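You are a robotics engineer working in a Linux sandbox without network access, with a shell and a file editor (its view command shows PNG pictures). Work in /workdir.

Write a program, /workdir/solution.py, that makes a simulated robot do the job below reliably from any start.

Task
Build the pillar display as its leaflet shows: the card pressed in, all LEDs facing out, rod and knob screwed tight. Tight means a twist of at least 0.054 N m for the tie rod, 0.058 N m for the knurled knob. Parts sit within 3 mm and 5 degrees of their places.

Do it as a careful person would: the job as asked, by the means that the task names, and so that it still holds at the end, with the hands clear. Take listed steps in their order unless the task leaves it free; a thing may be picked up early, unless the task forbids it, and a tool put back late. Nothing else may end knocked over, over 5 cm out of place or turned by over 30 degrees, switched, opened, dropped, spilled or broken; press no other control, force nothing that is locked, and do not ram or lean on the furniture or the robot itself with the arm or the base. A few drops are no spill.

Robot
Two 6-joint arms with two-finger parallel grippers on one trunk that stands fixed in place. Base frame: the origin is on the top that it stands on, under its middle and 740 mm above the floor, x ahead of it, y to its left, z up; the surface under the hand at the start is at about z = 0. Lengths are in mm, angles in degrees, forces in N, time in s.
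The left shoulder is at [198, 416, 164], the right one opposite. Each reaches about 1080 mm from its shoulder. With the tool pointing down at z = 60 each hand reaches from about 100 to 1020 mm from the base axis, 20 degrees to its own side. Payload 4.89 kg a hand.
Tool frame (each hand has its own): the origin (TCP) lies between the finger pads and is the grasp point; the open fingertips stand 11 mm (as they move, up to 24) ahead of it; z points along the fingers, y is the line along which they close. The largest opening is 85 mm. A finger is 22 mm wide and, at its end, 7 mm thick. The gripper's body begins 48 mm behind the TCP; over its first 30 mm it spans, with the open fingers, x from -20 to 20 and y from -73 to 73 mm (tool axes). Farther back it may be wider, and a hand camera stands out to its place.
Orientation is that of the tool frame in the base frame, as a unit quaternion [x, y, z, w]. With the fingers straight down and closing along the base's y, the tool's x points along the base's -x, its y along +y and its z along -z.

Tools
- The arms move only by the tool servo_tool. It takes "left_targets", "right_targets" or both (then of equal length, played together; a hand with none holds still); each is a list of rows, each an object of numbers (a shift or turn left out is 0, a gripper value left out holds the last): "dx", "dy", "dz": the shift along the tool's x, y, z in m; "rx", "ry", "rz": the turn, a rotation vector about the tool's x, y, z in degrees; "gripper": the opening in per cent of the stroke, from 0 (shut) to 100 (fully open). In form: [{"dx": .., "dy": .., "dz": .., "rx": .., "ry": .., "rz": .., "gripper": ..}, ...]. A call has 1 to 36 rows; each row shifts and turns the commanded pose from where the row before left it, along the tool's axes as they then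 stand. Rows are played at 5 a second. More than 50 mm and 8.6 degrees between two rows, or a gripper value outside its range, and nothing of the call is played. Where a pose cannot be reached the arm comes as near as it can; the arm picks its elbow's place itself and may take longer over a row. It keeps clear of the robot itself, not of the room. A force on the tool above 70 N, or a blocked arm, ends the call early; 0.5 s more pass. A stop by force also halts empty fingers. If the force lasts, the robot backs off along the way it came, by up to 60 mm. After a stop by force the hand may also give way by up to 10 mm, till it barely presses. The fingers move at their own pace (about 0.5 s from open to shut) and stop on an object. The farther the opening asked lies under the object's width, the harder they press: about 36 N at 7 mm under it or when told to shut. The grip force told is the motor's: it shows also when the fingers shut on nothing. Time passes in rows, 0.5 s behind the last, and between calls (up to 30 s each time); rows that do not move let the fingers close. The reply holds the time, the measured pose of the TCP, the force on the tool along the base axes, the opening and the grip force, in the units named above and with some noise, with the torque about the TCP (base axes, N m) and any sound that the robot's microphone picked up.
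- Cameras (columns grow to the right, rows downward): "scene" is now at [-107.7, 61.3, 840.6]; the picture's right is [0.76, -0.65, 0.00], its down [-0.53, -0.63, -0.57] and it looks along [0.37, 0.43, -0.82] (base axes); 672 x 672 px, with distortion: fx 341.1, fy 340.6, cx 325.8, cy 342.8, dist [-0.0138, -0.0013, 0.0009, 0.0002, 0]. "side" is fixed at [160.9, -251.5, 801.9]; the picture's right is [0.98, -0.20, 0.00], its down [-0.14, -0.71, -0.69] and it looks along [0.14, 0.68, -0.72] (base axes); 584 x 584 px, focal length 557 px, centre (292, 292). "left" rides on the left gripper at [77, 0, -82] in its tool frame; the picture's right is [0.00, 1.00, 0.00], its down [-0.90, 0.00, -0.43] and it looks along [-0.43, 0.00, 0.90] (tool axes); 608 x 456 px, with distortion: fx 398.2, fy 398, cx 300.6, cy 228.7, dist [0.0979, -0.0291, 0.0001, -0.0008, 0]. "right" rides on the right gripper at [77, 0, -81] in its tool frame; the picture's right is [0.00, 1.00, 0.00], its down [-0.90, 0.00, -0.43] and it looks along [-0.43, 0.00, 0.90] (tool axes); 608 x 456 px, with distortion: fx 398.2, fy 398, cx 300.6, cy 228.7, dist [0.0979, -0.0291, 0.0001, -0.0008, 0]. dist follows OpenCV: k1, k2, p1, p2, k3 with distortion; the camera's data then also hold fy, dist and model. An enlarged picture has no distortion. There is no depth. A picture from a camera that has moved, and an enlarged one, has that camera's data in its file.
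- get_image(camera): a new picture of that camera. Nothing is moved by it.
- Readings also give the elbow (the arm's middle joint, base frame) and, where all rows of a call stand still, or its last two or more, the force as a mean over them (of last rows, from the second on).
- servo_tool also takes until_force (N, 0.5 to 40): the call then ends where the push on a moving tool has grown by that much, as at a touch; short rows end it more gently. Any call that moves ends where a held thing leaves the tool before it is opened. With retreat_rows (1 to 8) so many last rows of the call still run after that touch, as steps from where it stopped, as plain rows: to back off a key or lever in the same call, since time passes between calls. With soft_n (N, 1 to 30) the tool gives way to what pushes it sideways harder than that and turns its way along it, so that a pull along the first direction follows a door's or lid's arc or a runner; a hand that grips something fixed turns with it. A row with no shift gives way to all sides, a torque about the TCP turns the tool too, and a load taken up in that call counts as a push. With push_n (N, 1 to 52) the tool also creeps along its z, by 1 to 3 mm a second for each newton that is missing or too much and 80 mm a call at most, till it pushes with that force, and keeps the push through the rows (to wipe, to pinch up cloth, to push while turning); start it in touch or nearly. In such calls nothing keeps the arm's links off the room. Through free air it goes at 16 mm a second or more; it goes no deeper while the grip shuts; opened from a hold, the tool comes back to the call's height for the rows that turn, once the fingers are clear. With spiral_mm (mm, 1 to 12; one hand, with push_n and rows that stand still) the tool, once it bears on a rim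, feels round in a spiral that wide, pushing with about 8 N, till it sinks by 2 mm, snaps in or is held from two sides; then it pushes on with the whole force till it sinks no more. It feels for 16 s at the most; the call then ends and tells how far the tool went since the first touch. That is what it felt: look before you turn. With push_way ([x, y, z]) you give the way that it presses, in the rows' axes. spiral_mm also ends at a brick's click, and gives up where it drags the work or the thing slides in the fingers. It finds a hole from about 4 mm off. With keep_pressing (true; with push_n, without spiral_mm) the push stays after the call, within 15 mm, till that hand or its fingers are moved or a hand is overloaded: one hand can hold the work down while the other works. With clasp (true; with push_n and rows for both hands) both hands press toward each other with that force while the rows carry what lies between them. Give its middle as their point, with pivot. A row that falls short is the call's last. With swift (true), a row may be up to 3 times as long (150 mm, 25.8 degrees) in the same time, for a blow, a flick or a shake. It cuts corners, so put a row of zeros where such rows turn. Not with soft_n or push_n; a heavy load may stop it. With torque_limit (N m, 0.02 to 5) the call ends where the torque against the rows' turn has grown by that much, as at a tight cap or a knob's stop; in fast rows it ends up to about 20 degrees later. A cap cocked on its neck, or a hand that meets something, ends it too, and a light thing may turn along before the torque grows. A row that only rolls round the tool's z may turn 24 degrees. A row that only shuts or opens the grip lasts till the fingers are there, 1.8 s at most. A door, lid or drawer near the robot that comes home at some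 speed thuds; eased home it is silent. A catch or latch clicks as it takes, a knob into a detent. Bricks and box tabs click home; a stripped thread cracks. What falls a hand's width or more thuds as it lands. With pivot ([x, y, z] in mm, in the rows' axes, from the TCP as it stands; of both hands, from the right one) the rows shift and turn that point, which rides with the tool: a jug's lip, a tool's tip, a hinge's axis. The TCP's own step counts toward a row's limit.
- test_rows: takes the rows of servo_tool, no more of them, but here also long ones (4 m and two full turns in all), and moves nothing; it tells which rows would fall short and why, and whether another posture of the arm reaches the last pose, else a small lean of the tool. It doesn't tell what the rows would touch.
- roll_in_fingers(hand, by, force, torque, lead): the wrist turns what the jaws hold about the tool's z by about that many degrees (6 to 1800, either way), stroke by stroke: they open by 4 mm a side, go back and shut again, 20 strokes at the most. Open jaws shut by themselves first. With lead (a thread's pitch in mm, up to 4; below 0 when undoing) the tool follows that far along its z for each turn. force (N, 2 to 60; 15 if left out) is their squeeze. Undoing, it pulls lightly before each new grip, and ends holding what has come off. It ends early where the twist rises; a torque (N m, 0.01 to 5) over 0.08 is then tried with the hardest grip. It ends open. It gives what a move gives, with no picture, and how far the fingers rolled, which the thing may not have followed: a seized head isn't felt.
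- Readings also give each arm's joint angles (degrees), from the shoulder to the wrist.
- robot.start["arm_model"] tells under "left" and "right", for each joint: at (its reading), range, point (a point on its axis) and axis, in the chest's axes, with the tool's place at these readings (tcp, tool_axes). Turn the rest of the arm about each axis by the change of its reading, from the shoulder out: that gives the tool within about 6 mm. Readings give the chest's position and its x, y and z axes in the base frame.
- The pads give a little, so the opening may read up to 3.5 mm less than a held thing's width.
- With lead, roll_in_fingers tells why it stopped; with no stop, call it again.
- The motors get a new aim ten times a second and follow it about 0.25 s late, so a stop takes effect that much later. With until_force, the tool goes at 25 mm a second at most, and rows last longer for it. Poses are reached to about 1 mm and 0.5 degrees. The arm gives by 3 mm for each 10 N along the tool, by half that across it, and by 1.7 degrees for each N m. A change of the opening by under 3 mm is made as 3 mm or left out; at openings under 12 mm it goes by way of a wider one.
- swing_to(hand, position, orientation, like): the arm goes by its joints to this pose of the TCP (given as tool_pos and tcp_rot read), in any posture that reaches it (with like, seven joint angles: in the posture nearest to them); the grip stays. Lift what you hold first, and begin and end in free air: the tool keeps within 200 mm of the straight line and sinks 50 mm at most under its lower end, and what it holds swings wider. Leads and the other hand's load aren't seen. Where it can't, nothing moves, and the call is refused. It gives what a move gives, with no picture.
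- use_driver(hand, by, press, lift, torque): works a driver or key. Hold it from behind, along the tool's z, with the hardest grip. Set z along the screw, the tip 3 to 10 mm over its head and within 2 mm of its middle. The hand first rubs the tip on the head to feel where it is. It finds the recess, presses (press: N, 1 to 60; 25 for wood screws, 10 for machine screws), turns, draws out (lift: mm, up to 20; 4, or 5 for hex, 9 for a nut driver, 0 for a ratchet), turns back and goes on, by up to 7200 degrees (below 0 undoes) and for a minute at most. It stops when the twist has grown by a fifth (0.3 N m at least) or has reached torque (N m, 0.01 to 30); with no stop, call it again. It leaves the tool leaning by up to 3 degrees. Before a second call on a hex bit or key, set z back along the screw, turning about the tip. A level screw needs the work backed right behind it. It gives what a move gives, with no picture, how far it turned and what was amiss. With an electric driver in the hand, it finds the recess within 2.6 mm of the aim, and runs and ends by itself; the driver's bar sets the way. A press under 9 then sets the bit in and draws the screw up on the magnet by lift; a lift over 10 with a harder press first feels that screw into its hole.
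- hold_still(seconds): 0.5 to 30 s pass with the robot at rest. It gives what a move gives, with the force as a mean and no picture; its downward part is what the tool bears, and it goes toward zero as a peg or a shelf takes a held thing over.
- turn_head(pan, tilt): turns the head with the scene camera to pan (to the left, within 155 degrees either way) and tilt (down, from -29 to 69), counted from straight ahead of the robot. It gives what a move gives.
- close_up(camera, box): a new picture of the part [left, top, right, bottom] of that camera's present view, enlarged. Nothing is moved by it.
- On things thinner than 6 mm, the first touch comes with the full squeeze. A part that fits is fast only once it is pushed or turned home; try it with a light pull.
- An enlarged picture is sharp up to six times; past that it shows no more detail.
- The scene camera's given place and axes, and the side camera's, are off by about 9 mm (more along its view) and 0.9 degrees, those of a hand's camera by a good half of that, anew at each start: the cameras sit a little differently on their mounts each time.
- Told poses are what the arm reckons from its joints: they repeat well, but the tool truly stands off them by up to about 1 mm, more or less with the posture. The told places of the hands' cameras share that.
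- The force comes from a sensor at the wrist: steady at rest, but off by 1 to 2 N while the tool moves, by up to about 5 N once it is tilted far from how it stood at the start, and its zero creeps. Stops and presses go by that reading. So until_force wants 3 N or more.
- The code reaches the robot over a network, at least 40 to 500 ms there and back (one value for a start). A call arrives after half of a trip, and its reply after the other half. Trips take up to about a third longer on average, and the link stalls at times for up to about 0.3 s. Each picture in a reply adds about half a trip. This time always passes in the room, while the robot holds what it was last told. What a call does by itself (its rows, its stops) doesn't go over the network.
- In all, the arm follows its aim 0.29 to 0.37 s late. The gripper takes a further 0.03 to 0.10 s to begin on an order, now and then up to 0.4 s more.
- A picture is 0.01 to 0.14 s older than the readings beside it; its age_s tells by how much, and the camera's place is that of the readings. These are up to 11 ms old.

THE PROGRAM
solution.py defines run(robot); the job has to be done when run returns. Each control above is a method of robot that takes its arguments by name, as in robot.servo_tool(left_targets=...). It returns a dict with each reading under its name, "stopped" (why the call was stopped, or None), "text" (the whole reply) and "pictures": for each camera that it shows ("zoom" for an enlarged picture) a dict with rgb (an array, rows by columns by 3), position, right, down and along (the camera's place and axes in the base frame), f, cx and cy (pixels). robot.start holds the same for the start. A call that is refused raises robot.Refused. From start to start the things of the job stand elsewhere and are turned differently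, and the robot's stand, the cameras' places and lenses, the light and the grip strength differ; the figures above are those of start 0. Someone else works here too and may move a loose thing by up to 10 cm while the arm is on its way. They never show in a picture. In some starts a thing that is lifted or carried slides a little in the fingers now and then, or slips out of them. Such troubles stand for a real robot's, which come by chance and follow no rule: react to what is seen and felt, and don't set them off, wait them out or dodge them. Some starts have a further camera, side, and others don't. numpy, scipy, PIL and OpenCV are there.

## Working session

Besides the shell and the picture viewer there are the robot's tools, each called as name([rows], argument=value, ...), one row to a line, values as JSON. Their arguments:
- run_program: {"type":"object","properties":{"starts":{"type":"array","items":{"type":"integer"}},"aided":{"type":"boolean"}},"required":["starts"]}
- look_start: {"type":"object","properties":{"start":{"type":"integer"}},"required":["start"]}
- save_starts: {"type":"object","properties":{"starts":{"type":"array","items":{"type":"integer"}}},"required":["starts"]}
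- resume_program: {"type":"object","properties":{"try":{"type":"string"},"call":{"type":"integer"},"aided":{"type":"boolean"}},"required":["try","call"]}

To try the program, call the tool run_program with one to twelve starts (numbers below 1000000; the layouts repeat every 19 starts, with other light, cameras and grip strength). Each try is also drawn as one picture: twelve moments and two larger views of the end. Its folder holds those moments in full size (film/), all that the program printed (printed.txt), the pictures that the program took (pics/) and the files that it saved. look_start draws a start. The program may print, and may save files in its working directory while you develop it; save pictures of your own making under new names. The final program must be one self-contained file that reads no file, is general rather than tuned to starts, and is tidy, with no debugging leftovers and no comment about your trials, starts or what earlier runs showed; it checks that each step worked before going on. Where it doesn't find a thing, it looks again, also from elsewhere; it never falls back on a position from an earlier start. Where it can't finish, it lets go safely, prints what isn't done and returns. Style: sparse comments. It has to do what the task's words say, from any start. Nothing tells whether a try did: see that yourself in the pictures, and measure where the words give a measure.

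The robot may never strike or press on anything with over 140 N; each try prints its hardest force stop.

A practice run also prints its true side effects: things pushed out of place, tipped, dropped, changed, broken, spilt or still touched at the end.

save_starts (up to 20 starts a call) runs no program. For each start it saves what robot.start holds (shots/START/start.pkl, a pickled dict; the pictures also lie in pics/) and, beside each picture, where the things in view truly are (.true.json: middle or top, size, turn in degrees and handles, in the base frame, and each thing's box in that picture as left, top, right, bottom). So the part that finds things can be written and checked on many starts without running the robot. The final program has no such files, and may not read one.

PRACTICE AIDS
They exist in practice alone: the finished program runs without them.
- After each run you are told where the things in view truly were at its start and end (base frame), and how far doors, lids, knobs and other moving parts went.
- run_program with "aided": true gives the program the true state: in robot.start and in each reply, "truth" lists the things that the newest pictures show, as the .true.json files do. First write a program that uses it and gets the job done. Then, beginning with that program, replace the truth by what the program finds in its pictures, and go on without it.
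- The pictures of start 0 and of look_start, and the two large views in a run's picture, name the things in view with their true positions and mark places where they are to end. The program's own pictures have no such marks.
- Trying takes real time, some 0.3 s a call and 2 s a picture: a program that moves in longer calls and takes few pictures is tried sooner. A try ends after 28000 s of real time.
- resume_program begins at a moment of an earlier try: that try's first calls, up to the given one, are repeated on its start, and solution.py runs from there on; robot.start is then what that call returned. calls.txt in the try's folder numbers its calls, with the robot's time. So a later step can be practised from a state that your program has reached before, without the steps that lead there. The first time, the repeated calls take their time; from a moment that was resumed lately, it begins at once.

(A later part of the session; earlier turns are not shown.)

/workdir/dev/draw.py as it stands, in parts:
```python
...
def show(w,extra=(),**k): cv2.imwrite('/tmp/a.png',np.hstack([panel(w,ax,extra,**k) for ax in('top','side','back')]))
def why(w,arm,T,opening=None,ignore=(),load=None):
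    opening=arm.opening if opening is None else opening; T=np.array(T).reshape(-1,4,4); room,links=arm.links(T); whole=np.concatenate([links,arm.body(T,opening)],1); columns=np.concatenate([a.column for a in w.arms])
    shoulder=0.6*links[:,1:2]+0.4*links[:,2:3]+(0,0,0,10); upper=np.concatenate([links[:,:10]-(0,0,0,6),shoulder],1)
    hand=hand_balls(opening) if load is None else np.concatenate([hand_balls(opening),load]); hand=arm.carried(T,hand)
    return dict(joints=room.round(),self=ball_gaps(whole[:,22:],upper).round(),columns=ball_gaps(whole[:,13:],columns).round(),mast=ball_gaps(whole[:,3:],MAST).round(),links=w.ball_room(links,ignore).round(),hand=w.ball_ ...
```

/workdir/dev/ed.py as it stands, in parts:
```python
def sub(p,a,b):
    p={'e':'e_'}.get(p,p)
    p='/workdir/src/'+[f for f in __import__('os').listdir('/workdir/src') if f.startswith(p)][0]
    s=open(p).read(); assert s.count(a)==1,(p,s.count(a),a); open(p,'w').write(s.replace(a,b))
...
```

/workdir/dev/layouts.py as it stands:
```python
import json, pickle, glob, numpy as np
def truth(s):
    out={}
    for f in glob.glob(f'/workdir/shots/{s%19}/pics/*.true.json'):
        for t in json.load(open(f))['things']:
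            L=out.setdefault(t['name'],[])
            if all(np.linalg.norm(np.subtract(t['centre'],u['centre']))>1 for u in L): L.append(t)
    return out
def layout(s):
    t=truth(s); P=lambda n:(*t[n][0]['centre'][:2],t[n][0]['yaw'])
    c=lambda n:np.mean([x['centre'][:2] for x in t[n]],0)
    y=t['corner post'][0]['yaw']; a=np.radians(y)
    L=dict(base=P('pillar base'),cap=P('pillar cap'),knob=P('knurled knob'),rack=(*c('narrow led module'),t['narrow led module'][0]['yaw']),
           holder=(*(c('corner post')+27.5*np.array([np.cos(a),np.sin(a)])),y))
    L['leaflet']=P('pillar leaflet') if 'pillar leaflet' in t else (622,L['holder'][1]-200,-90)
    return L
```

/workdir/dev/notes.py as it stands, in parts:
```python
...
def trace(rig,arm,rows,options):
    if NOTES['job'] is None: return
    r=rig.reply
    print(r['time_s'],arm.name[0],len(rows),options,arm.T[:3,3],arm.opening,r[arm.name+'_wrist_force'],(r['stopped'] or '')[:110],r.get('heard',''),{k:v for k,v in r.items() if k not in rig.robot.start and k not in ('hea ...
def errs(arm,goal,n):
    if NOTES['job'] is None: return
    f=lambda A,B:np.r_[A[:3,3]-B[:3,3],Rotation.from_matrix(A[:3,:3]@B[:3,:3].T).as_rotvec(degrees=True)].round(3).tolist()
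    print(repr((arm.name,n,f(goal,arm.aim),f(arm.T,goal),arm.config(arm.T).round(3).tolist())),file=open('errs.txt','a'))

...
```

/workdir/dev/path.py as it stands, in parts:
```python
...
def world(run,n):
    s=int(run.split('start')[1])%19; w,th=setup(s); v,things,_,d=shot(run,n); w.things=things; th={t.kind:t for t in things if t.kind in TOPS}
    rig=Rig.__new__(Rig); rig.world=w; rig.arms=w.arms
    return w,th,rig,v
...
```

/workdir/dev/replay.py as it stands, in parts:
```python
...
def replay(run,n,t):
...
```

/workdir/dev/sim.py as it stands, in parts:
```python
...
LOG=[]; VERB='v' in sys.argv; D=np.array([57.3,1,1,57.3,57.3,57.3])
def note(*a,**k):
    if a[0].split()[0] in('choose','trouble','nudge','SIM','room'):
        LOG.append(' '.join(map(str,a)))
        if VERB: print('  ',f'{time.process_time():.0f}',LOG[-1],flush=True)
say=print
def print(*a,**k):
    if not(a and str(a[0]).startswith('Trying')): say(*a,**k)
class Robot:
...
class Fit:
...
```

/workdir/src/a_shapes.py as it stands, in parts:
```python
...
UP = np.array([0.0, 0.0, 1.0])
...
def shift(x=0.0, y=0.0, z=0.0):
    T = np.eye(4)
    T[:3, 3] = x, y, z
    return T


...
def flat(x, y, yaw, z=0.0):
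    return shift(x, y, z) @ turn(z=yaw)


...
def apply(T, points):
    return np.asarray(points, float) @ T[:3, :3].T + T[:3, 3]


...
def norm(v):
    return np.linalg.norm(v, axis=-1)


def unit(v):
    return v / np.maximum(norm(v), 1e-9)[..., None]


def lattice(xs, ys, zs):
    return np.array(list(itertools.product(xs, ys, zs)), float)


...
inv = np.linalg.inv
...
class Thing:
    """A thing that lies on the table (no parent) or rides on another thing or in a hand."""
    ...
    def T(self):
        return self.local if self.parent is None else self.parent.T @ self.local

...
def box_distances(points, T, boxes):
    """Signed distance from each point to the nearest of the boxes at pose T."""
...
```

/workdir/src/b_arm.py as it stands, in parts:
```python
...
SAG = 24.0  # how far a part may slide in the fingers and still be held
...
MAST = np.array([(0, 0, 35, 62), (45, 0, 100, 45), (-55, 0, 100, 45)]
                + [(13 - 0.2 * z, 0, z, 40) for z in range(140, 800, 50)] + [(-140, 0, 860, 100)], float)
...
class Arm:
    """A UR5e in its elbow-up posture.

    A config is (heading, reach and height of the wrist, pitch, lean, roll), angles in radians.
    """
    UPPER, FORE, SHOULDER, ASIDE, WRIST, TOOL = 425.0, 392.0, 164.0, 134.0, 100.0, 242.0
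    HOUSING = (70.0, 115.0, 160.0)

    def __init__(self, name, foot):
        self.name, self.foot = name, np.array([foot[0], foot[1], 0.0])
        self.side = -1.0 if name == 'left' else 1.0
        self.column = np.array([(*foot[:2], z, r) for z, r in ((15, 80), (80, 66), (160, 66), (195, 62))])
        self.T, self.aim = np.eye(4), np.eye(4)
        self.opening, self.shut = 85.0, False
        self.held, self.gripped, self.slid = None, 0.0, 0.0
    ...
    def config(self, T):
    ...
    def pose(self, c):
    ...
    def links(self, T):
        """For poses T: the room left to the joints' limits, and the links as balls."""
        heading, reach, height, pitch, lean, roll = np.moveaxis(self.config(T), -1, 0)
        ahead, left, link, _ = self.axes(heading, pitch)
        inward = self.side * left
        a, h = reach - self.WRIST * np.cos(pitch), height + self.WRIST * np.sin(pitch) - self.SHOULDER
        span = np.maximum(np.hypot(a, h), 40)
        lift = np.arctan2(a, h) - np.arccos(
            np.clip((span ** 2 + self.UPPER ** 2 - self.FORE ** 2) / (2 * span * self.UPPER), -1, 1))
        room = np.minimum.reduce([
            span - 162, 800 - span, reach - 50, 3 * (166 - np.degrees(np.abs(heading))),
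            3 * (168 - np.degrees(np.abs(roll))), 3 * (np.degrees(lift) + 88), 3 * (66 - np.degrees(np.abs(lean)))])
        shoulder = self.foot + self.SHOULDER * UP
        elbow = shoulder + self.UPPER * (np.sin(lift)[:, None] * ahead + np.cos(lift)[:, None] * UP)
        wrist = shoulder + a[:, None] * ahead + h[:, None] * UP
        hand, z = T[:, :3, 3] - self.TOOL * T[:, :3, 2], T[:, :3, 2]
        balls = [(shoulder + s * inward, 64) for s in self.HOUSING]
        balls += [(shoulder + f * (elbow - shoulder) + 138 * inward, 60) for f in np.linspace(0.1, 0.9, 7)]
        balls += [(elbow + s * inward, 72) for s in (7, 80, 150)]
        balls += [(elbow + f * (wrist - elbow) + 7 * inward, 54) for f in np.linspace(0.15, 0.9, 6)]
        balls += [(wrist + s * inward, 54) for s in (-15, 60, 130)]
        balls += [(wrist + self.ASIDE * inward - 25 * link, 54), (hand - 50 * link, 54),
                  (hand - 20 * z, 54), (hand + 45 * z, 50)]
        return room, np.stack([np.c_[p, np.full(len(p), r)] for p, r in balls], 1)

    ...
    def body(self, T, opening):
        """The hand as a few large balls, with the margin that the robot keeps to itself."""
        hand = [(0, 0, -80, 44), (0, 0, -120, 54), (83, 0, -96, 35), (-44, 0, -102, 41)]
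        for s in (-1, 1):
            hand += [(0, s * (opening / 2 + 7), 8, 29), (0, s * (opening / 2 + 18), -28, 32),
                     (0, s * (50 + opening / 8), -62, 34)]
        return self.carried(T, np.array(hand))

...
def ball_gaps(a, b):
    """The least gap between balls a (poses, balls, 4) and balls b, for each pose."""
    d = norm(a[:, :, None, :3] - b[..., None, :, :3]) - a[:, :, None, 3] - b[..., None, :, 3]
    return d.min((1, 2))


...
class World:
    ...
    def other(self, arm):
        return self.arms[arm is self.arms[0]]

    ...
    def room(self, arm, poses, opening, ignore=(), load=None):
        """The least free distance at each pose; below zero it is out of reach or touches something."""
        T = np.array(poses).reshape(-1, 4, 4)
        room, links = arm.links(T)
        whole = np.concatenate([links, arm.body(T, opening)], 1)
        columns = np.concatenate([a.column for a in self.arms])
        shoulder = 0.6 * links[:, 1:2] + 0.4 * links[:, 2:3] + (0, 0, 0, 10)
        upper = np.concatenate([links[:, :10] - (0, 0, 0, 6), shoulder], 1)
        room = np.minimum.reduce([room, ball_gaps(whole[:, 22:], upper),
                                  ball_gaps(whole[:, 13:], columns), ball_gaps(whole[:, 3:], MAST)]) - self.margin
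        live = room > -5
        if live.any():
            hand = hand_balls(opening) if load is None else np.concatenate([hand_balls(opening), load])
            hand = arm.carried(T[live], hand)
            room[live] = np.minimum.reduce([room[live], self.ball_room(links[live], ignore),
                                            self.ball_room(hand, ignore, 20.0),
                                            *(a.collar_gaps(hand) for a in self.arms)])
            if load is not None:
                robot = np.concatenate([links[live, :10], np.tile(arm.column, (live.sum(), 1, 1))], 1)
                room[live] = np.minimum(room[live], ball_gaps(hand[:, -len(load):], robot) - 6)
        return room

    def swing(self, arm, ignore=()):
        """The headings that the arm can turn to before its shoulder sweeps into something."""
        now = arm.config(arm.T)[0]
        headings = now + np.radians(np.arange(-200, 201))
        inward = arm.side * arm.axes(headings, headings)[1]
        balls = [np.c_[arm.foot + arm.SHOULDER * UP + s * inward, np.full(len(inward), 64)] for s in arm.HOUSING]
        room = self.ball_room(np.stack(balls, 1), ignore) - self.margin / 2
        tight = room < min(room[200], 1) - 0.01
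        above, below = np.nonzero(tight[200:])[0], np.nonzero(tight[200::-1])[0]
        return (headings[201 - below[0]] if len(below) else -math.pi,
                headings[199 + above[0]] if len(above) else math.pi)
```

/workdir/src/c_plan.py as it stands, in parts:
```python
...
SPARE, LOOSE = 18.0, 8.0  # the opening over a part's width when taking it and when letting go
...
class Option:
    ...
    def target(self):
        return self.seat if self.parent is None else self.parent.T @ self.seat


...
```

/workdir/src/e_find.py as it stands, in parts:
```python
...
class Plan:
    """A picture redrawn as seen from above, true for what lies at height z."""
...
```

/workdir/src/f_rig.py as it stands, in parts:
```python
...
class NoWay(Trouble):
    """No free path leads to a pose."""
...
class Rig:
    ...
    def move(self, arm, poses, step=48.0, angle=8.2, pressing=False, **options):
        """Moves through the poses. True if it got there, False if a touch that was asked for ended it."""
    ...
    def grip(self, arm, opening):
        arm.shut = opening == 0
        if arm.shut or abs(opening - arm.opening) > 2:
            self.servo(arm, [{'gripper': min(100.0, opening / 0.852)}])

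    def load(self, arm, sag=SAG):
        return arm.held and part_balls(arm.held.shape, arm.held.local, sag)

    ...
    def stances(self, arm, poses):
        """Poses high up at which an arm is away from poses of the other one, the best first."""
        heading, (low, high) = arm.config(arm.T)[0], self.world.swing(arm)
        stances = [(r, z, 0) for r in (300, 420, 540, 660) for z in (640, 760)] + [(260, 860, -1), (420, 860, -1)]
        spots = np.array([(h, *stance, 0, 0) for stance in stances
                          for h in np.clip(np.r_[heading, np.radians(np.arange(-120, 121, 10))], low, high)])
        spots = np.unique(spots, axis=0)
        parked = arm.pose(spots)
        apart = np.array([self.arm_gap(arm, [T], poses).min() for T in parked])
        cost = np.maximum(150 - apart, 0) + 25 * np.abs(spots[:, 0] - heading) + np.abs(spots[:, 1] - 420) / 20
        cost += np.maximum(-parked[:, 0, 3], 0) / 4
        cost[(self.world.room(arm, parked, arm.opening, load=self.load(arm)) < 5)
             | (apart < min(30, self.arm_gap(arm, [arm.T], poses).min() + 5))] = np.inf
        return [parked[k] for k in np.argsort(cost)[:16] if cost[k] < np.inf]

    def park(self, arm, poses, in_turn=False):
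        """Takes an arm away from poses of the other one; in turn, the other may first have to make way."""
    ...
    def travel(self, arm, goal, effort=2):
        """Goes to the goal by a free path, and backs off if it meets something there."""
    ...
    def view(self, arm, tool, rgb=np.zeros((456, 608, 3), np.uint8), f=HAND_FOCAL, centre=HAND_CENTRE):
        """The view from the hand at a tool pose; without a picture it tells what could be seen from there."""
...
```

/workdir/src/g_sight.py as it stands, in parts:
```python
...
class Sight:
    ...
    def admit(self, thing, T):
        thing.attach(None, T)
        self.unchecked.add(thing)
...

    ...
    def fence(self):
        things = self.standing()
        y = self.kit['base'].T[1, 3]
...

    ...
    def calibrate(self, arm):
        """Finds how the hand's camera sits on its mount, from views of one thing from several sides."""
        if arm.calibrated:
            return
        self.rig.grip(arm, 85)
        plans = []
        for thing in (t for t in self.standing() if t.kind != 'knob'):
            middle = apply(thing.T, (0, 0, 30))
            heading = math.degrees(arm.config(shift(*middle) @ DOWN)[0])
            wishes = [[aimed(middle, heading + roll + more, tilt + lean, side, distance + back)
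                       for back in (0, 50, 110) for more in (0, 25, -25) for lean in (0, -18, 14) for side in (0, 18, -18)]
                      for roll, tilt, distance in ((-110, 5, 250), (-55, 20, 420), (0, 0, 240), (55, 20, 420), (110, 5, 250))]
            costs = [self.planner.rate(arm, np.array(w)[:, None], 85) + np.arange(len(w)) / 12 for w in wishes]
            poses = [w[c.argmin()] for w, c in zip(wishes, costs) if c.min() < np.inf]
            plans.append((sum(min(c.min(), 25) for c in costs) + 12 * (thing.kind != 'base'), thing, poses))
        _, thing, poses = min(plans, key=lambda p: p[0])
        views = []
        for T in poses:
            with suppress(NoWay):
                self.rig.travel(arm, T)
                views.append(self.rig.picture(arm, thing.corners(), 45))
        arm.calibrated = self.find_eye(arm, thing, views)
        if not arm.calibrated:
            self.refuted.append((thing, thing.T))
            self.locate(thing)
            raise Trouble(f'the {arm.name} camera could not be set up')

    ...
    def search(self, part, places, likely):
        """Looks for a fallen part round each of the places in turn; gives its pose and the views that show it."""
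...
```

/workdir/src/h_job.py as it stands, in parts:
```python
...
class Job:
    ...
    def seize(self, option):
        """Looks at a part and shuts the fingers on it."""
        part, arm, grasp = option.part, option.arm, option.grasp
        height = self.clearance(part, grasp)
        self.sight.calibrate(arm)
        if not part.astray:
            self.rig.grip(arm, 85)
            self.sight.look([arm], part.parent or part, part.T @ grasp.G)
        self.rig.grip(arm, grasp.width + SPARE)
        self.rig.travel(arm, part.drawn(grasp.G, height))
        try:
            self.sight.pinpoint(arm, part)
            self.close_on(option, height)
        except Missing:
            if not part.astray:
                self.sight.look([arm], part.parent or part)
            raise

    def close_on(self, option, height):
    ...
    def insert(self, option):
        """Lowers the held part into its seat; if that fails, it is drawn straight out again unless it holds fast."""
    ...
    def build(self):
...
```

```bash
cd /workdir && export OMP_NUM_THREADS=1 OPENBLAS_NUM_THREADS=1 && cat > /tmp/t6.py <<'E'
import sys; sys.path.insert(0,'/workdir/dev')
from replay import *
import os
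arms={'l':Arm('left',(60,420)),'r':Arm('right',(60,-420))}
for run in sorted(glob.glob('/workdir/runs/04[0345]_*')):
    if not os.path.exists(run+'/errs.txt'): continue
    E=[eval(l) for l in open(run+'/errs.txt')]
    shots=[(float(l.split()[0]),int(re.search(r'#(\d+)',l).group(1))) for l in open(run+'/log.txt') if re.search(r' look (rack|holder|base).*#(\d+)',l)]
    cache={}
    for l in open(run+'/trace.txt'):
        t=float(l.split()[0]); arm=arms[l.split()[1]]; pos=np.array(re.search(r'\} \[([^\]]*)\]',l).group(1).split(),float)
        cs=np.array([e[-1] for e in E if e[0]==arm.name])
        if not len(cs): continue
        key=('c',arm.name)
        if key not in cache: cache[key]=(cs,arm.pose(cs)[:,:3,3])
        k=norm(cache[key][1]-pos).argmin()
        if norm(cache[key][1][k]-pos)>3: continue
        c=cs[k]; later=[n for ts,n in shots if ts>t+12]
        if t<85 or not later: continue
        n=later[0]
        if n not in cache:
            f=glob.glob(f'{run}/dbg/{n:03d}_*.pkl')
            if not f: continue
            d=pickle.load(open(f[0],'rb')); cache[n]=[Thing(k,T) for k,T,p in d['things'] if p!='arm']
        links=arm.links(arm.pose(c[None]))[1][0]
        best=min(((box_distances(links[i,:3],th.T,th.shape.boxes)-64,i,th) for th in cache[n] for i in (1,2)),key=lambda x:x[0])
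        m=re.search(r'upper arm leant on something, up to (\d+)',l)
        if (best[0]<14 or m) and cache.get('last')!=(round(float(best[0])),bool(m)):
            cache['last']=(round(float(best[0])),bool(m))
            th=best[2]; pts=apply(th.T,lattice(*np.linspace(*th.shape.bounds,30).T)); p=pts[norm(pts-links[best[1],:3]).argmin()]-arm.foot-164*UP
            inw=unit(links[2,:3]-links[0,:3]); s=p@inw
            print(run.split('/')[-1],t,arm.name,f'room {best[0]:.1f}',best[1],th.kind,f'along {s:.0f} radial {norm(p-s*inw):.0f} dz {p[2]:.0f}',m.group(1) if m else '-')
E
timeout 500 python3 /tmp/t6.py | head -70
```

```text
040_start58 878.9 right room 200.1 2 knob along 215 radial 258 dz -147 8
040_start58 936.5 right room 201.1 2 knob along 213 radial 260 dz -147 7
040_start58 1270.4 right room 202.3 2 knob along 211 radial 261 dz -147 6
040_start58 1326.9 right room 200.6 2 knob along 214 radial 259 dz -147 7
040_start58 1380.2 right room 202.0 2 knob along 211 radial 261 dz -147 6
040_start58 1431.3 right room 200.7 2 knob along 214 radial 259 dz -147 7
040_start58 1544.5 right room 200.4 2 knob along 214 radial 259 dz -147 6
040_start58 1750.1 right room 200.8 2 knob along 213 radial 259 dz -147 8
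040_start58 1809.6 right room 201.6 2 knob along 212 radial 260 dz -147 7
040_start58 1863.4 right room 200.8 2 knob along 213 radial 259 dz -147 7
040_start58 1921.8 right room 211.0 2 knob along 196 radial 273 dz -147 8
040_start58 1980.0 right room 200.3 2 knob along 214 radial 259 dz -147 7
040_start58 2148.0 right room 200.8 2 knob along 213 radial 259 dz -147 7
040_start58 2204.1 right room 201.7 2 knob along 212 radial 261 dz -147 8
040_start58 2255.2 right room 200.6 2 knob along 214 radial 259 dz -147 8
040_start58 2408.9 right room 200.4 2 knob along 214 radial 259 dz -147 7
040_start58 2462.0 right room 202.0 2 knob along 211 radial 261 dz -147 7
040_start58 2610.4 right room 200.2 2 knob along 214 radial 259 dz -147 8
040_start58 2659.7 right room 201.4 2 knob along 212 radial 260 dz -147 8
040_start58 2709.2 right room 202.0 2 knob along 211 radial 261 dz -147 9
040_start58 2759.5 right room 201.2 2 knob along 213 radial 260 dz -147 6
040_start58 2858.9 right room 200.1 2 knob along 215 radial 258 dz -147 7
040_start58 3008.3 right room 202.1 2 knob along 211 radial 261 dz -147 6
040_start58 3058.8 right room 200.8 2 knob along 213 radial 259 dz -147 7
040_start58 3107.2 right room 200.3 2 knob along 214 radial 259 dz -147 7
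040_start58 3158.6 right room 200.6 2 knob along 214 radial 259 dz -147 6
040_start58 3265.4 right room 201.9 2 knob along 212 radial 261 dz -147 5
040_start58 3315.9 right room 200.4 2 knob along 214 radial 259 dz -147 5
040_start58 3365.8 right room 200.7 2 knob along 214 radial 259 dz -147 8
040_start58 3419.7 right room 202.0 2 knob along 211 radial 261 dz -147 7
040_start58 3474.5 right room 200.4 2 knob along 214 radial 259 dz -147 6
040_start68 87.1 left room 11.0 2 module along 166 radial 72 dz -40 6
040_start68 96.1 left room 75.3 2 cap along 159 radial 138 dz -138 6
040_start68 180.5 left room 8.9 2 module along 219 radial 43 dz -40 -
040_start68 185.5 left room 8.5 2 module along 218 radial 43 dz -40 -
040_start68 206.4 left room 7.2 2 module along 218 radial 42 dz -40 -
040_start68 215.0 left room 5.5 2 module along 216 radial 41 dz -40 -
040_start68 220.0 left room 5.7 2 module along 216 radial 41 dz -40 -
040_start68 430.7 left room 7.2 2 module along 218 radial 42 dz -40 -
040_start68 436.8 left room 6.0 2 module along 217 radial 41 dz -40 -
040_start68 473.2 left room 7.3 2 module along 218 radial 42 dz -40 -
040_start68 478.9 left room 5.1 2 module along 216 radial 41 dz -40 -
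040_start68 519.3 left room 7.5 2 module along 218 radial 42 dz -40 -
040_start68 525.0 left room 12.6 2 module along 219 radial 48 dz -40 -
040_start68 531.5 left room 12.2 2 module along 219 radial 47 dz -40 -
040_start68 545.3 left room 8.1 2 module along 218 radial 43 dz -40 -
040_start68 562.2 left room 7.1 2 module along 217 radial 42 dz -40 -
040_start68 568.2 left room 7.7 2 module along 218 radial 42 dz -40 -
040_start68 693.3 left room 7.0 2 post along 194 radial 63 dz -10 -
040_start68 697.6 left room 6.0 2 post along 194 radial 61 dz -10 -
040_start68 715.0 left room 7.1 2 post along 194 radial 63 dz -10 -
043_start68 116.8 left room 12.5 2 module along 158 radial 74 dz -40 6
043_start68 128.8 left room 75.7 2 cap along 159 radial 138 dz -138 5
043_start68 195.1 left room 11.6 2 module along 220 radial 45 dz -39 -
043_start68 211.3 left room 8.8 2 module along 216 radial 46 dz -39 -
043_start68 245.6 left room 13.0 2 module along 220 radial 48 dz -39 -
043_start68 290.8 left room 8.8 2 module along 219 radial 42 dz -39 -
043_start68 294.6 left room 8.2 2 module along 219 radial 42 dz -39 -
043_start68 320.5 left room 6.1 2 module along 217 radial 40 dz -39 -
043_start68 528.4 left room 7.7 2 module along 218 radial 42 dz -39 -
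043_start68 533.8 left room 6.4 2 module along 218 radial 40 dz -39 -
043_start68 564.9 left room 7.6 2 module along 218 radial 41 dz -39 -
043_start68 570.3 left room 5.7 2 module along 217 radial 40 dz -39 -
043_start68 605.7 left room 7.7 2 module along 218 radial 42 dz -39 -
043_start68 610.6 left room 13.0 2 module along 220 radial 48 dz -39 -
043_start68 623.3 left room 12.3 2 module along 220 radial 47 dz -39 -
043_start68 670.7 left room 10.0 2 module along 220 radial 43 dz -39 -
043_start68 685.6 left room 12.5 2 module along 220 radial 47 dz -39 -
043_start68 700.7 left room 12.7 2 module along 220 radial 48 dz -39 -
043_start68 703.8 left room 8.6 2 module along 219 radial 42 dz -39 -Exception ignored on flushing sys.stdout:
BrokenPipeError: [Errno 32] Broken pipe
```

```bash
cd /workdir && export OMP_NUM_THREADS=1 OPENBLAS_NUM_THREADS=1 && cat > /tmp/t7.py <<'E'
import sys; sys.path.insert(0,'/workdir/dev')
from replay import *
for t in (1013,1016.5,1021.35):
    job=replay('045_start58',107,t); w=job.world; arm=w.arms[1]; print(t,arm.T[:3,3],(arm.config(arm.T)*D).round(),why(w,arm,arm.T))
print([(t.kind,t.T[:3,3].round().tolist()) for t in w.things if t.parent is None])
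show(w,span=1300,centre=(150,-250,350))
E
python3 /tmp/t7.py; awk '$1>1000 && $1<1030' runs/045_start58/trace.txt | cut -c1-100; ls runs/045_start58/film; python3 - <<'E'
from PIL import Image
import glob
a=[Image.open(f).convert('RGB') for f in sorted(glob.glob('/workdir/runs/045_start58/film/*.png'))[8:11]]
W=sum(i.width for i in a); im=Image.new('RGB',(W,a[0].height)); x=0
for i in a: im.paste(i,(x,0)); x+=i.width
im.save('/tmp/b.png')
E
```

```text
1013 [ 214. -374.   40.] [-15. 241. 253.  26. -12.  22.] {'joints': array([39.]), 'self': array([18.]), 'columns': array([33.]), 'mast': array([139.]), 'links': array([40.]), 'hand': array([5.])}
1016.5 [ 226. -373.   72.] [-15. 253. 285.  26. -11.  22.] {'joints': array([71.]), 'self': array([31.]), 'columns': array([48.]), 'mast': array([129.]), 'links': array([40.]), 'hand': array([20.])}
1021.35 [ 328. -103.  256.] [ 27. 489. 472.  26.   7. -12.] {'joints': array([178.]), 'self': array([257.]), 'columns': array([274.]), 'mast': array([189.]), 'links': array([40.]), 'hand': array([20.])}
[('base', [258.0, -8.0, -1.0]), ('holder', [221.0, 214.0, -0.0]), ('rack', [323.0, -226.0, -0.0]), ('knob', [119.0, -110.0, 0.0]), ('cap', [208.0, -375.0, -0.0])]
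1002.3 r 24 {} [ 267.4 -376.8  168.5] 85.1 [0.8, 1.0, -0.4]   {"right joints allow a turn about the 
1004.0 r 1 {} [ 267.4 -376.8  168.5] 52.5 [0.3, 1.1, -0.3]   {"right joints allow a turn about the t
1006.7 r 9 {} [ 213.4 -374.6   76.7] 52.5 [1.2, 1.0, -0.4]   {"right joints allow a turn about the t
1009.2 r 5 {} [ 214.2 -373.9   51.8] 52.5 [-0.7, 1.1, 0.0]   {"right joints allow a turn about the t
1011.3 r 6 {'until_force': 6.0} [ 214.4 -374.1   39.9] 52.5 [0.0, 1.3, 0.2]   {"right joints allow a
1013.3 r 1 {} [ 214.5 -374.    39.9] 34.0 [0.2, 1.4, 0.9]   {"right joints allow a turn about the to
1016.2 r 8 {} [ 225.7 -373.4   72.3] 34.0 [-0.5, 0.9, -2.0]   {"right joints allow a turn about the 
1021.3 r 16 {} [ 328.5 -102.8  256.4] 34.0 [-0.1, 1.4, -2.0]   {"right joints allow a turn about the
1023.6 r 6 {} [ 328.4 -102.9  256.4] 37.6 [-0.2, 1.6, -0.6]  thud {"right joints allow a turn about 
1024.9 r 1 {} [ 328.5 -102.9  256.4] 0.0 [-0.2, 1.5, -0.4]   {"right joints allow a turn about the t
1026.2 r 1 {} [ 328.5 -102.9  256.3] 42.2 [-0.2, 1.8, -0.2]   {"right joints allow a turn about the 
1028.2 r 5 {} [ 328.6 -102.7  296.6] 42.2 [0.2, 1.1, -0.5]   {"right joints allow a turn about the t
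00_0s.png
01_45s.png
02_89s.png
03_124s.png
04_178s.png
05_260s.png
06_368s.png
07_619s.png
08_855s.png
09_1002s.png
10_1184s.png
11_1424s.png
```

View /tmp/a.png

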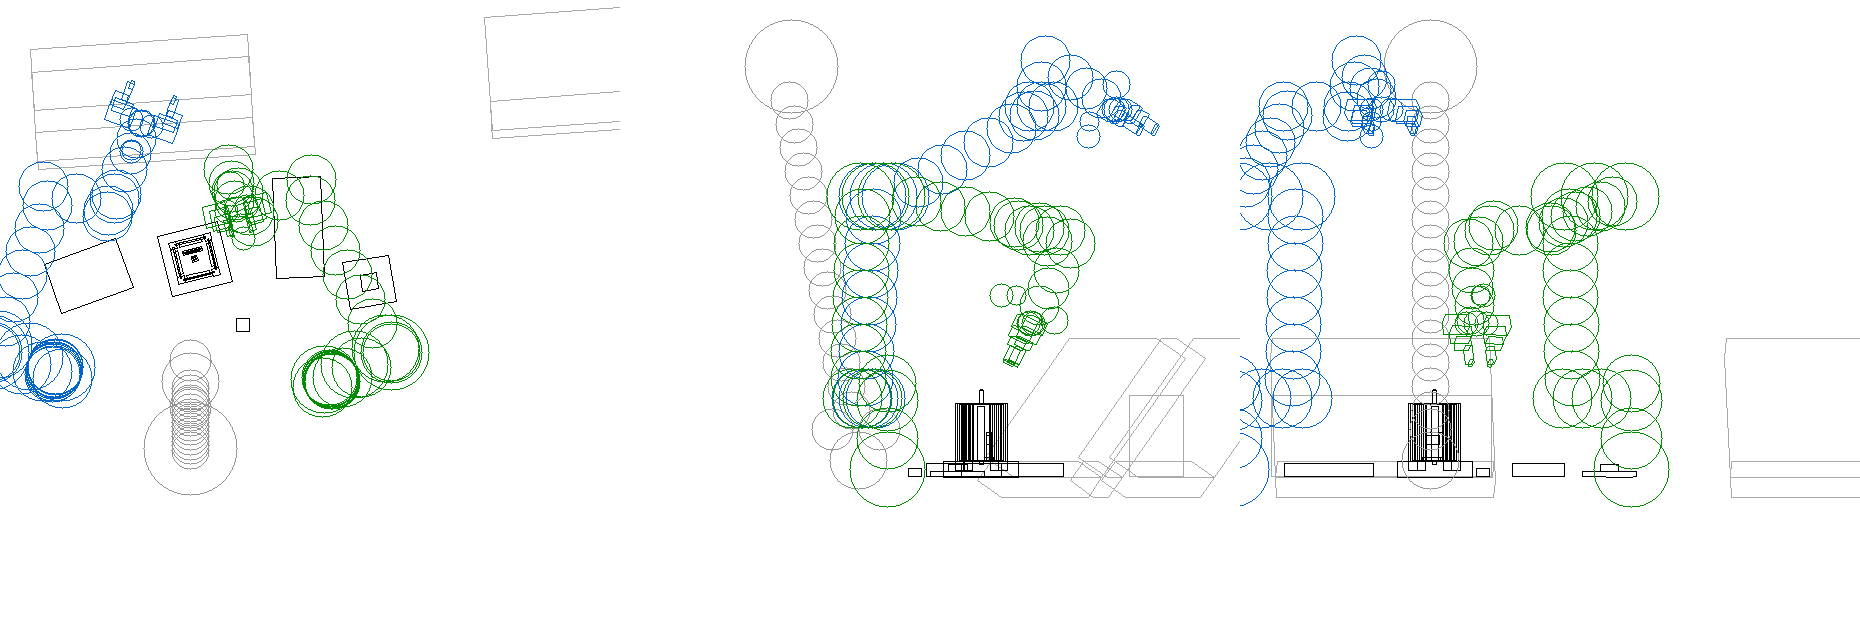

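View /tmp/b.png

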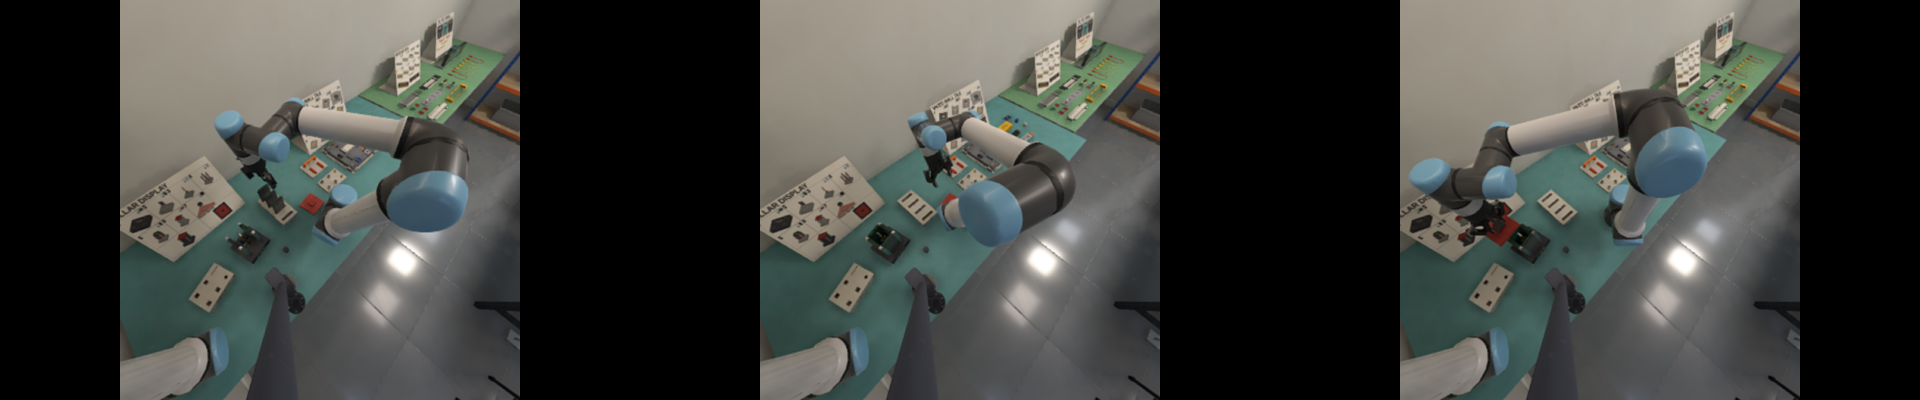

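```bash
cd /workdir && export OMP_NUM_THREADS=1 OPENBLAS_NUM_THREADS=1 && cp -r src dev/src_045 && cat dev/ed.py && cat dev/sim.py
```

```text
def sub(p,a,b):
    p={'e':'e_'}.get(p,p)
    p='/workdir/src/'+[f for f in __import__('os').listdir('/workdir/src') if f.startswith(p)][0]
    s=open(p).read(); assert s.count(a)==1,(p,s.count(a),a); open(p,'w').write(s.replace(a,b))
def cut(p,a,b,new):
    p={'e':'e_'}.get(p,p)
    p='/workdir/src/'+[f for f in __import__('os').listdir('/workdir/src') if f.startswith(p)][0]
    s=open(p).read(); assert s.count(a)==1,(p,s.count(a),a); i=s.index(a); j=len(s) if b is None else s.index(b,i+1); open(p,'w').write(s[:i]+new+s[j:])
"""Kinematic stand-in: exact arms, oracle sight.  usage: sim.py first last [kind] [v]"""
import sys,glob,pickle,time,traceback,os; sys.path.insert(0,'/workdir/dev')
from layouts import layout
exec(compile(''.join(open(p).read() for p in sorted(glob.glob('/workdir/src/*.py'))),'src','exec'))
np.set_printoptions(precision=0,suppress=True,linewidth=170); cv2.setNumThreads(1)
Spy=lambda r:r; trace=errs=truth=lambda *a,**k:None
LOG=[]; VERB='v' in sys.argv; D=np.array([57.3,1,1,57.3,57.3,57.3])
def note(*a,**k):
    if a[0].split()[0] in('choose','trouble','nudge','SIM','room'):
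        LOG.append(' '.join(map(str,a)))
        if VERB: print('  ',f'{time.process_time():.0f}',LOG[-1],flush=True)
say=print
def print(*a,**k):
    if not(a and str(a[0]).startswith('Trying')): say(*a,**k)
class Robot:
    class Refused(Exception): pass
    def __init__(s,n):
        s.start=pickle.load(open(f'/workdir/shots/{n}/start.pkl','rb')); s.T={}; s.op={}; s.width=0; s.rows=0
        for h in('left','right'):
            s.T[h]=shift(*s.start[h+'_tool_pos']); s.T[h][:3,:3]=Rotation.from_quat(s.start[h+'_tcp_rot']).as_matrix(); s.op[h]=85
    def reply(s,stopped=None):
        r={'stopped':stopped,'time_s':0}
        for h,T in s.T.items(): r.update({h+'_tool_pos':T[:3,3],h+'_tcp_rot':Rotation.from_matrix(T[:3,:3]).as_quat(),h+'_gripper_width':s.op[h],h+'_wrist_force':[0,0,0]})
        return r
    def servo_tool(s,left_targets=None,right_targets=None,**o):
        h='left' if left_targets else 'right'
        for r in left_targets or right_targets:
            s.rows+=1; s.T[h]=s.T[h]@twist(np.array([r.get(k,0) for k in('dx','dy','dz','rx','ry','rz')])*(1e3,1e3,1e3,1,1,1))
            if 'gripper' in r: s.op[h]=r['gripper']*0.852 or s.width
        return s.reply()
class Fit:
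    def __init__(s,v,T): s.view,s.T,s.fits=v,T,np.ones(5)
    def support(s): return 1.0
    weaker_support=support
ROOM={0:((0,0),(30,5)),6:((15,-1),(0,0)),8:((59,12),(0,0)),10:((15,-1),(0,0)),11:((45,-6),(0,0)),12:((15,-1),(0,0)),15:((73,18),(23,19))}
def scenario(seed,kind=None):
    global bare_mat,candidates
    rng=np.random.default_rng(seed); n=int(rng.integers(19)); L=layout(n); robot=Robot(n); job=Job(robot); rig,w,sight,p=job.rig,job.world,job.sight,job.planner
    k=int(rng.choice([i for i,o in enumerate(ORDER) if kind in(None,o)],p=None)); kind=ORDER[k]
    for name,t in sight.kit.items(): sight.admit(t,flat(*L[name]))
    sight.sought={}; sight.unchecked=set(); lx,ly,lyaw=L['leaflet']; sight.ends=(lx+120,max(L['holder'][1]+320,700),-1200)
    leaf=flat(lx,ly,lyaw+90)@shift(-97); w.fence(leaf,sight.ends); sight.fence=lambda:0
    r,b=ROOM.get(n,((0,0),(0,0))); job.rack.local=shift(*r)@job.rack.local; base=job.base; base.local=shift(*b)@base.local
    main=min(w.arms,key=lambda a:norm(a.foot-base.T[:3,3])); main.calibrated=True
    for _ in range(k):
        kk=job.todo.pop(0); o=p.next_move(kk,base) if kk=='module' else None
        t=o.part if o else [t for t in w.things if t.kind==kk and t.parent is not base][0]; t.attach(base,o.target if o else base.T@p.open_seats(t,base)[1][0])
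    def bare_mat(views,region,cell=5):
        plan=Plan.__new__(Plan); xs,ys=(np.arange(a,b,cell) for a,b in region); plan.points=np.stack(np.broadcast_arrays(xs[None],ys[:,None],0.0),-1); P=plan.points
        mat=(P[...,0]>-40)&(P[...,0]<sight.ends[0])&(P[...,1]<sight.ends[1])&(box_distances(P,leaf,[np.array([(0,-215,-5),(200,215,5)])])>0)
        for a in w.arms: mat&=norm(P-a.foot)>85
        return plan,mat*1.0,None
    S=dict(true=None,dropped=False)
    sight.hunt=lambda *a:type("H",(),dict(candidates=lambda s,x:[(0.7,S["true"])]))()
    rig.picture=lambda arm,*a,**k:rig.view(arm,arm.T)
    sight.fit=lambda v,t,*a:Fit(v,t.T); sight.find_eye=lambda *a:True; sight.pinpoint=lambda *a:0; sight.in_hand=lambda *a:0; sight.follow=lambda *a:0
    sight.seated=lambda *a:True; job.tighten=lambda o:True
    close_on,nudge,lose,insert,move,feel=job.close_on,job.nudge,job.lose,job.insert,rig.move,rig.feel
    def close2(o,h): robot.width=o.grasp.width; close_on(o,h); robot.width=0
    def lose2(part,**k):
        if part.kind==kind and S['dropped'] is True: 
            S['true']=part.T
            if part.kind not in('cap','knob') and abs(part.T[2,2])<0.8:
                T=laid_flat(part,part.T); P=apply(T,lattice(*np.linspace(*part.shape.bounds,7).T))
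                if min(box_distances(P,A,b).min() for A,b in w.solids([part]))>-1: S['true']=T
        S["dropped"]=True; lose(part,**k)
    def feel2(arm,goal,force=6.0,step=4.0,slack=0.0):
        if arm.shut and arm.held is None and step==3: move(arm,raised(goal,8)); return True
        return feel(arm,goal,force,step,slack)
    def feel_in(o):
        if rng.random()<0.12: move(o.arm,raised(o.target@inv(o.part.local),o.stroke)); note('SIM jam'); raise (Slid if rng.random()<0.6 else Trouble)('jam')
        move(o.arm,o.target@inv(o.part.local))
    def fall(part):
        for _ in range(2000):
            xy=part.T[:2,3]+rng.normal(0,55,2); u=S.setdefault('u',rng.random()); rests=lying(part); T=flat(*xy,rng.uniform(0,360))@rests[rng.integers(len(rests))]; how='flat'
            if kind=='cap' or kind=='knob' and u>0.3: T=flat(*xy,rng.uniform(0,360))@(end_for_end(part) if u>0.88 else np.eye(4)); how='up'
            elif u<0.3 and kind!='knob':
                T=flat(*xy,rng.uniform(0,360))@turn(x=rng.uniform(12,45))@turn(z=rng.choice([0,90,180,270]))@rests[rng.integers(len(rests))]; how='lean'
                T=raised(T,-apply(T,lattice(*part.shape.bounds.T))[:,2].min())
            P=apply(T,lattice(*np.linspace(*part.shape.bounds,7).T)); d=np.min([box_distances(P,A,b) for A,b in w.solids([part])],0)
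            if d.min()>0 and min(norm(xy-a.foot[:2]) for a in w.arms)>130 and xy[0]>0 and (how!='lean' or d.min()<2 and P[d.argmin(),2]>P[:,2].mean()): break
        note('SIM drop',kind,how,xy,f'd{d.min():.0f}'); return T
    def move2(arm,poses,*a,**k):
        P=np.array(poses).reshape(-1,4,4)
        if not S['dropped'] and arm.held and len(P)>4 and norm(P[-1,:2,3]-arm.T[:2,3])>60:
            move(arm,P[:rng.integers(1,len(P)+1)],*a,**k); S['true']=fall(arm.held); S['dropped']=1; raise Dropped('sim')
        return move(arm,poses,*a,**k)
    job.close_on,job.lose,job.feel_in,rig.move,rig.feel=close2,lose2,feel_in,move2,feel2
    job.holds=lambda o:False; job.card_home=True
    return job,n,k,kind
def play(seed,kind=None):
    LOG.clear(); t0=time.process_time(); job,n,k,kind=scenario(seed,kind); goal=max(len(job.todo)-2,0); out='ok'
    try:
        for _ in range(14):
            if len(job.todo)<=goal: break
            job.persist(job.step)
            if time.process_time()-t0>400: raise Trouble('too slow')
        else: out='FAIL loop'
    except Trouble as t: out=f'FAIL {t}'
    except Exception: out='CRASH '+traceback.format_exc()[-600:]
    T=[l[8:] for l in LOG if l.startswith('trouble') and 'sim' not in l and 'jam' not in l]
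    say(seed,f'L{n} k{k}',*[l[9:] for l in LOG if l.startswith('SIM drop')],out,f'{time.process_time()-t0:.0f}s',f'steps {sum(l.startswith("choose") for l in LOG)}',{t:T.count(t) for t in T} or '',flush=True)
    return job
if __name__=='__main__':
    kind=next((a for a in sys.argv[3:] if a in ORDER),None)
    for seed in range(int(sys.argv[1]),int(sys.argv[2])): play(seed,kind)
```

```bash
cd /workdir && export OMP_NUM_THREADS=1 OPENBLAS_NUM_THREADS=1 && cat > /tmp/e.py <<'E'
import sys; sys.path.insert(0,'/workdir/dev')
from ed import *
sub('b',"HOUSING = (70.0, 115.0, 160.0)","HOUSING = ((70, 64), (115, 72), (147, 77))  # the shoulder as balls along its axis")
sub('b',"balls = [(shoulder + s * inward, 64) for s in self.HOUSING]","balls = [(shoulder + s * inward, r) for s, r in self.HOUSING]")
sub('b',"""        shoulder = 0.6 * links[:, 1:2] + 0.4 * links[:, 2:3] + (0, 0, 0, 10)
        upper = np.concatenate([links[:, :10] - (0, 0, 0, 6), shoulder], 1)
        room = np.minimum.reduce([room, ball_gaps(whole[:, 22:], upper),
                                  ball_gaps(whole[:, 13:], columns), ball_gaps(whole[:, 3:], MAST)]) - self.margin
""","""        room = np.minimum.reduce([
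            room, ball_gaps(whole[:, 22:], links[:, :3]) + 2, ball_gaps(whole[:, 22:], links[:, 3:10]) + 6,
            ball_gaps(arm.body(T, 85), links[:, 13:20]) - 4, ball_gaps(whole[:, 13:], columns),
            ball_gaps(whole[:, 3:], MAST)]) - self.margin
""")
sub('b',"ball_gaps(hand[:, -len(load):], robot) - 6)","ball_gaps(hand[:, -len(load):], robot) - 4)")
sub('b',"balls = [np.c_[arm.foot + arm.SHOULDER * UP + s * inward, np.full(len(inward), 64)] for s in arm.HOUSING]","balls = [np.c_[arm.foot + arm.SHOULDER * UP + s * inward, np.full(len(inward), r)] for s, r in arm.HOUSING]")
sub('f',"""    def load(self, arm, sag=SAG):""","""    def spread(self, arm, opening):
        \"\"\"Sets the empty fingers to an opening, high up if they have no room for it where they are.\"\"\"
        now, then = (self.world.room(arm, arm.T, width)[0] for width in (arm.opening, opening))
        note('trouble spread', now, then) if then < min(now, 0) else 0  # DBG
        if then < min(now, 0) and not self.park(arm, [self.world.other(arm).T]):
            raise NoWay(f'the {arm.name} hand has no room to open')
        self.grip(arm, opening)

    def load(self, arm, sag=SAG):""")
sub('f',"cost[(self.world.room(arm, parked, arm.opening, load=self.load(arm)) < 5)","cost[(self.world.room(arm, parked, 85, load=self.load(arm)) < 5)")
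sub('g',"self.rig.grip(arm, 85)","self.rig.spread(arm, 85)")
sub('h',"self.rig.grip(arm, 85)","self.rig.spread(arm, 85)")
sub('h',"""        self.rig.grip(arm, grasp.width + SPARE)
        self.rig.travel(""","""        self.rig.spread(arm, grasp.width + SPARE)
        self.rig.travel(""")
E
python3 /tmp/e.py && ls dev/ && cat > dev/full.py <<'E'
"""Whole jobs in the kinematic stand-in, for each layout."""
import sys; sys.path.insert(0,'/workdir/dev')
import sim; from sim import *
def whole(n,jitter=0):
    LOG.clear(); t0=time.process_time(); L=layout(n); robot=Robot(n); job=Job(robot); rig,w,sight,p=job.rig,job.world,job.sight,job.planner
    rng=np.random.default_rng(n+100*jitter)
    for name,t in sight.kit.items(): sight.admit(t,flat(*np.array(L[name])+rng.normal(0,1.5,3)*(jitter>0)))
    sight.sought={}; sight.unchecked=set(); lx,ly,lyaw=L['leaflet']; sight.ends=(lx+120,max(L['holder'][1]+320,700),-1200)
    leaf=flat(lx,ly,lyaw+90)@shift(-97); w.fence(leaf,sight.ends); sight.fence=lambda:0
    def bare_mat(views,region,cell=5):
        plan=Plan.__new__(Plan); xs,ys=(np.arange(a,b,cell) for a,b in region); plan.points=np.stack(np.broadcast_arrays(xs[None],ys[:,None],0.0),-1); P=plan.points
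        mat=(P[...,0]>-40)&(P[...,0]<sight.ends[0])&(P[...,1]<sight.ends[1])&(box_distances(P,leaf,[np.array([(0,-215,-5),(200,215,5)])])>0)
        for a in w.arms: mat&=norm(P-a.foot)>85
        return plan,mat*1.0,None
    sim.bare_mat=bare_mat
    rig.picture=lambda arm,*a,**k:rig.view(arm,arm.T)
    sight.fit=lambda v,t,*a:Fit(v,t.T); sight.find_eye=lambda *a:True; sight.pinpoint=lambda *a:0; sight.in_hand=lambda *a:0; sight.follow=lambda *a:0
    sight.seated=lambda *a:True; job.tighten=lambda o:True; close_on=job.close_on
    def close2(o,h): robot.width=o.grasp.width; close_on(o,h); robot.width=0
    job.close_on=close2; job.feel_in=lambda o:rig.move(o.arm,o.target@inv(o.part.local)); job.holds=lambda o:False; job.card_home=True; sight.survey=lambda:0
    try: job.build(); out='ok'
    except Trouble as t: out=f'FAIL {t} {job.todo}'
    C=[l.split() for l in LOG if l.startswith('choose')]
    say(f'L{n}',out,f'{time.process_time()-t0:.0f}s rows {robot.rows}',[l for l in LOG if l.startswith(('room','trouble')) and l!='room [0. 0.] [0. 0.]'],' '.join(f'{c[1][0]}{c[2][0].upper()}{float(c[3]):.0f}'+('' if c[4]=='base' else '*') for c in C),flush=True)
if __name__=='__main__':
    for n in range(int(sys.argv[1]),19,int(sys.argv[2])): whole(n,int(sys.argv[3]) if len(sys.argv)>3 else 0)
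E
(timeout 560 python3 dev/full.py 0 2 > /tmp/f0.txt 2>&1 &) ; timeout 560 python3 dev/full.py 1 2 > /tmp/f1.txt 2>&1; sleep 5; cat /tmp/f0.txt /tmp/f1.txt
```

```text
across.py
base0.py
base1.py
build.py
card_only.py
chk.py
dead.py
det2.py
det3.py
det_data.py
det_test.py
draw.py
drops.py
ed.py
fall.py
foot.py
hand2.py
hand3.py
hand4.py
hand5.py
hand6.py
hand7.py
hand_test.py
he4.npy
hunt_show.py
hunt_test.py
inject.py
knob.py
layouts.py
lib.py
m1.py
m2.py
m3.py
m4.py
meas.py
mont.py
moved.py
notes.py
odd_cache.py
odd_data.py
odd_eval.py
odd_feat.py
path.py
plan_test.py
probe.py
probe_lean.py
replay.py
resc.py
resc2.py
resc3.py
self.py
show.py
sim.py
sim0_result.txt
slips.py
src_040
src_043
src_045
state.py
stray_data.py
stray_test.py
t.py
tail_survey.py
why.py
L0 ok 21s rows 1317 ['room [0. 0.] [30.  5.]'] cL3 rL1 pL0 pL0 pL1 pL5 mL7 mL7 mL8 mL7 cL1 kL4
L2 ok 14s rows 1243 [] cR3 rR0 pR1 pR0 pR0 pR1 mR6 mR5 mR6 mR6 cR0 kR4
L4 ok 14s rows 1278 [] cL4 rL1 pL2 pL1 pL1 pL0 mL4 mL6 mL6 mL7 cL0 kL3
L6 ok 18s rows 1415 ['room [15. -1.] [0. 0.]'] cL3 rL0 pL0 pL0 pL0 pL2 mL6 mL8 mL8 mL7 cL0 kL4* kL6
L8 ok 17s rows 1337 ['room [59. 12.] [0. 0.]'] cL4 rL0 pL0 pL0 pL0 pL1 mL6 mL7 mL8 mL7 cL0 kL3
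L10 ok 19s rows 1387 ['room [15. -1.] [0. 0.]'] cL3 rL1 pL0 pL0 pL2 pL3 mL7 mL8 mL7 mL8 cL1 kL5
L12 ok 17s rows 1452 ['room [15. -1.] [0. 0.]'] cL3 rL0 pL0 pL0 pL0 pL0 mL5 mL6 mL6 mL6 cL0 kL4* kL3
L14 ok 14s rows 1318 [] cL3 rL0 pL2 pL1 pL1 pL1 mL4 mL5 mL7 mL8 cL1 kL5
L16 ok 10s rows 1245 [] cR4 rR0 pR0 pR0 pR0 pR0 mR8 mR8 mR6 mR6 cR0 kR4
L18 ok 10s rows 1259 [] cL4 rL2 pL1 pL1 pL0 pL0 mL6 mL6 mL7 mL6 cL0 kL3
L1 ok 16s rows 1322 [] cR3 rR0 pR0 pR1 pR0 pR0 mR5 mR6 mR6 mR6 cR4 kR3
L3 ok 35s rows 1636 [] cR10 rL1 pL0 pL0 pL1 pL2 mL6 mR6 mR7 mR5 cL0 kR4
L5 ok 15s rows 1264 [] cR4 rR0 pR0 pR1 pR0 pR1 mR6 mR5 mR6 mR6 cR4 kR3
L7 ok 15s rows 1290 [] cR4 rR0 pR0 pR0 pR1 pR0 mR5 mR6 mR5 mR6 cR2 kR3
L9 ok 15s rows 1352 [] cL3 rL0 pL0 pL0 pL0 pL0 mL5 mL6 mL6 mL6 cL0 kL3
L11 ok 17s rows 1479 ['room [45. -6.] [0. 0.]'] cL8 rL1 pL1 pL1 pL1 pL5 mL7 mL8 mL7 mL8 cL2 kL4* kL4
L13 ok 15s rows 1281 [] cL3 rL0 pL0 pL0 pL0 pL0 mL5 mL6 mL8 mL7 cL0 kL3
L15 ok 15s rows 1404 ['room [73. 18.] [23. 19.]'] cL7 rL0 pL0 pL2 pL5 pL5 mL7 mL7 mL8 mL8 cL0 kL4
L17 ok 10s rows 1263 [] cL3 rL1 pL0 pL0 pL1 pL1 mL5 mL8 mL7 mL7 cL2 kL4
```

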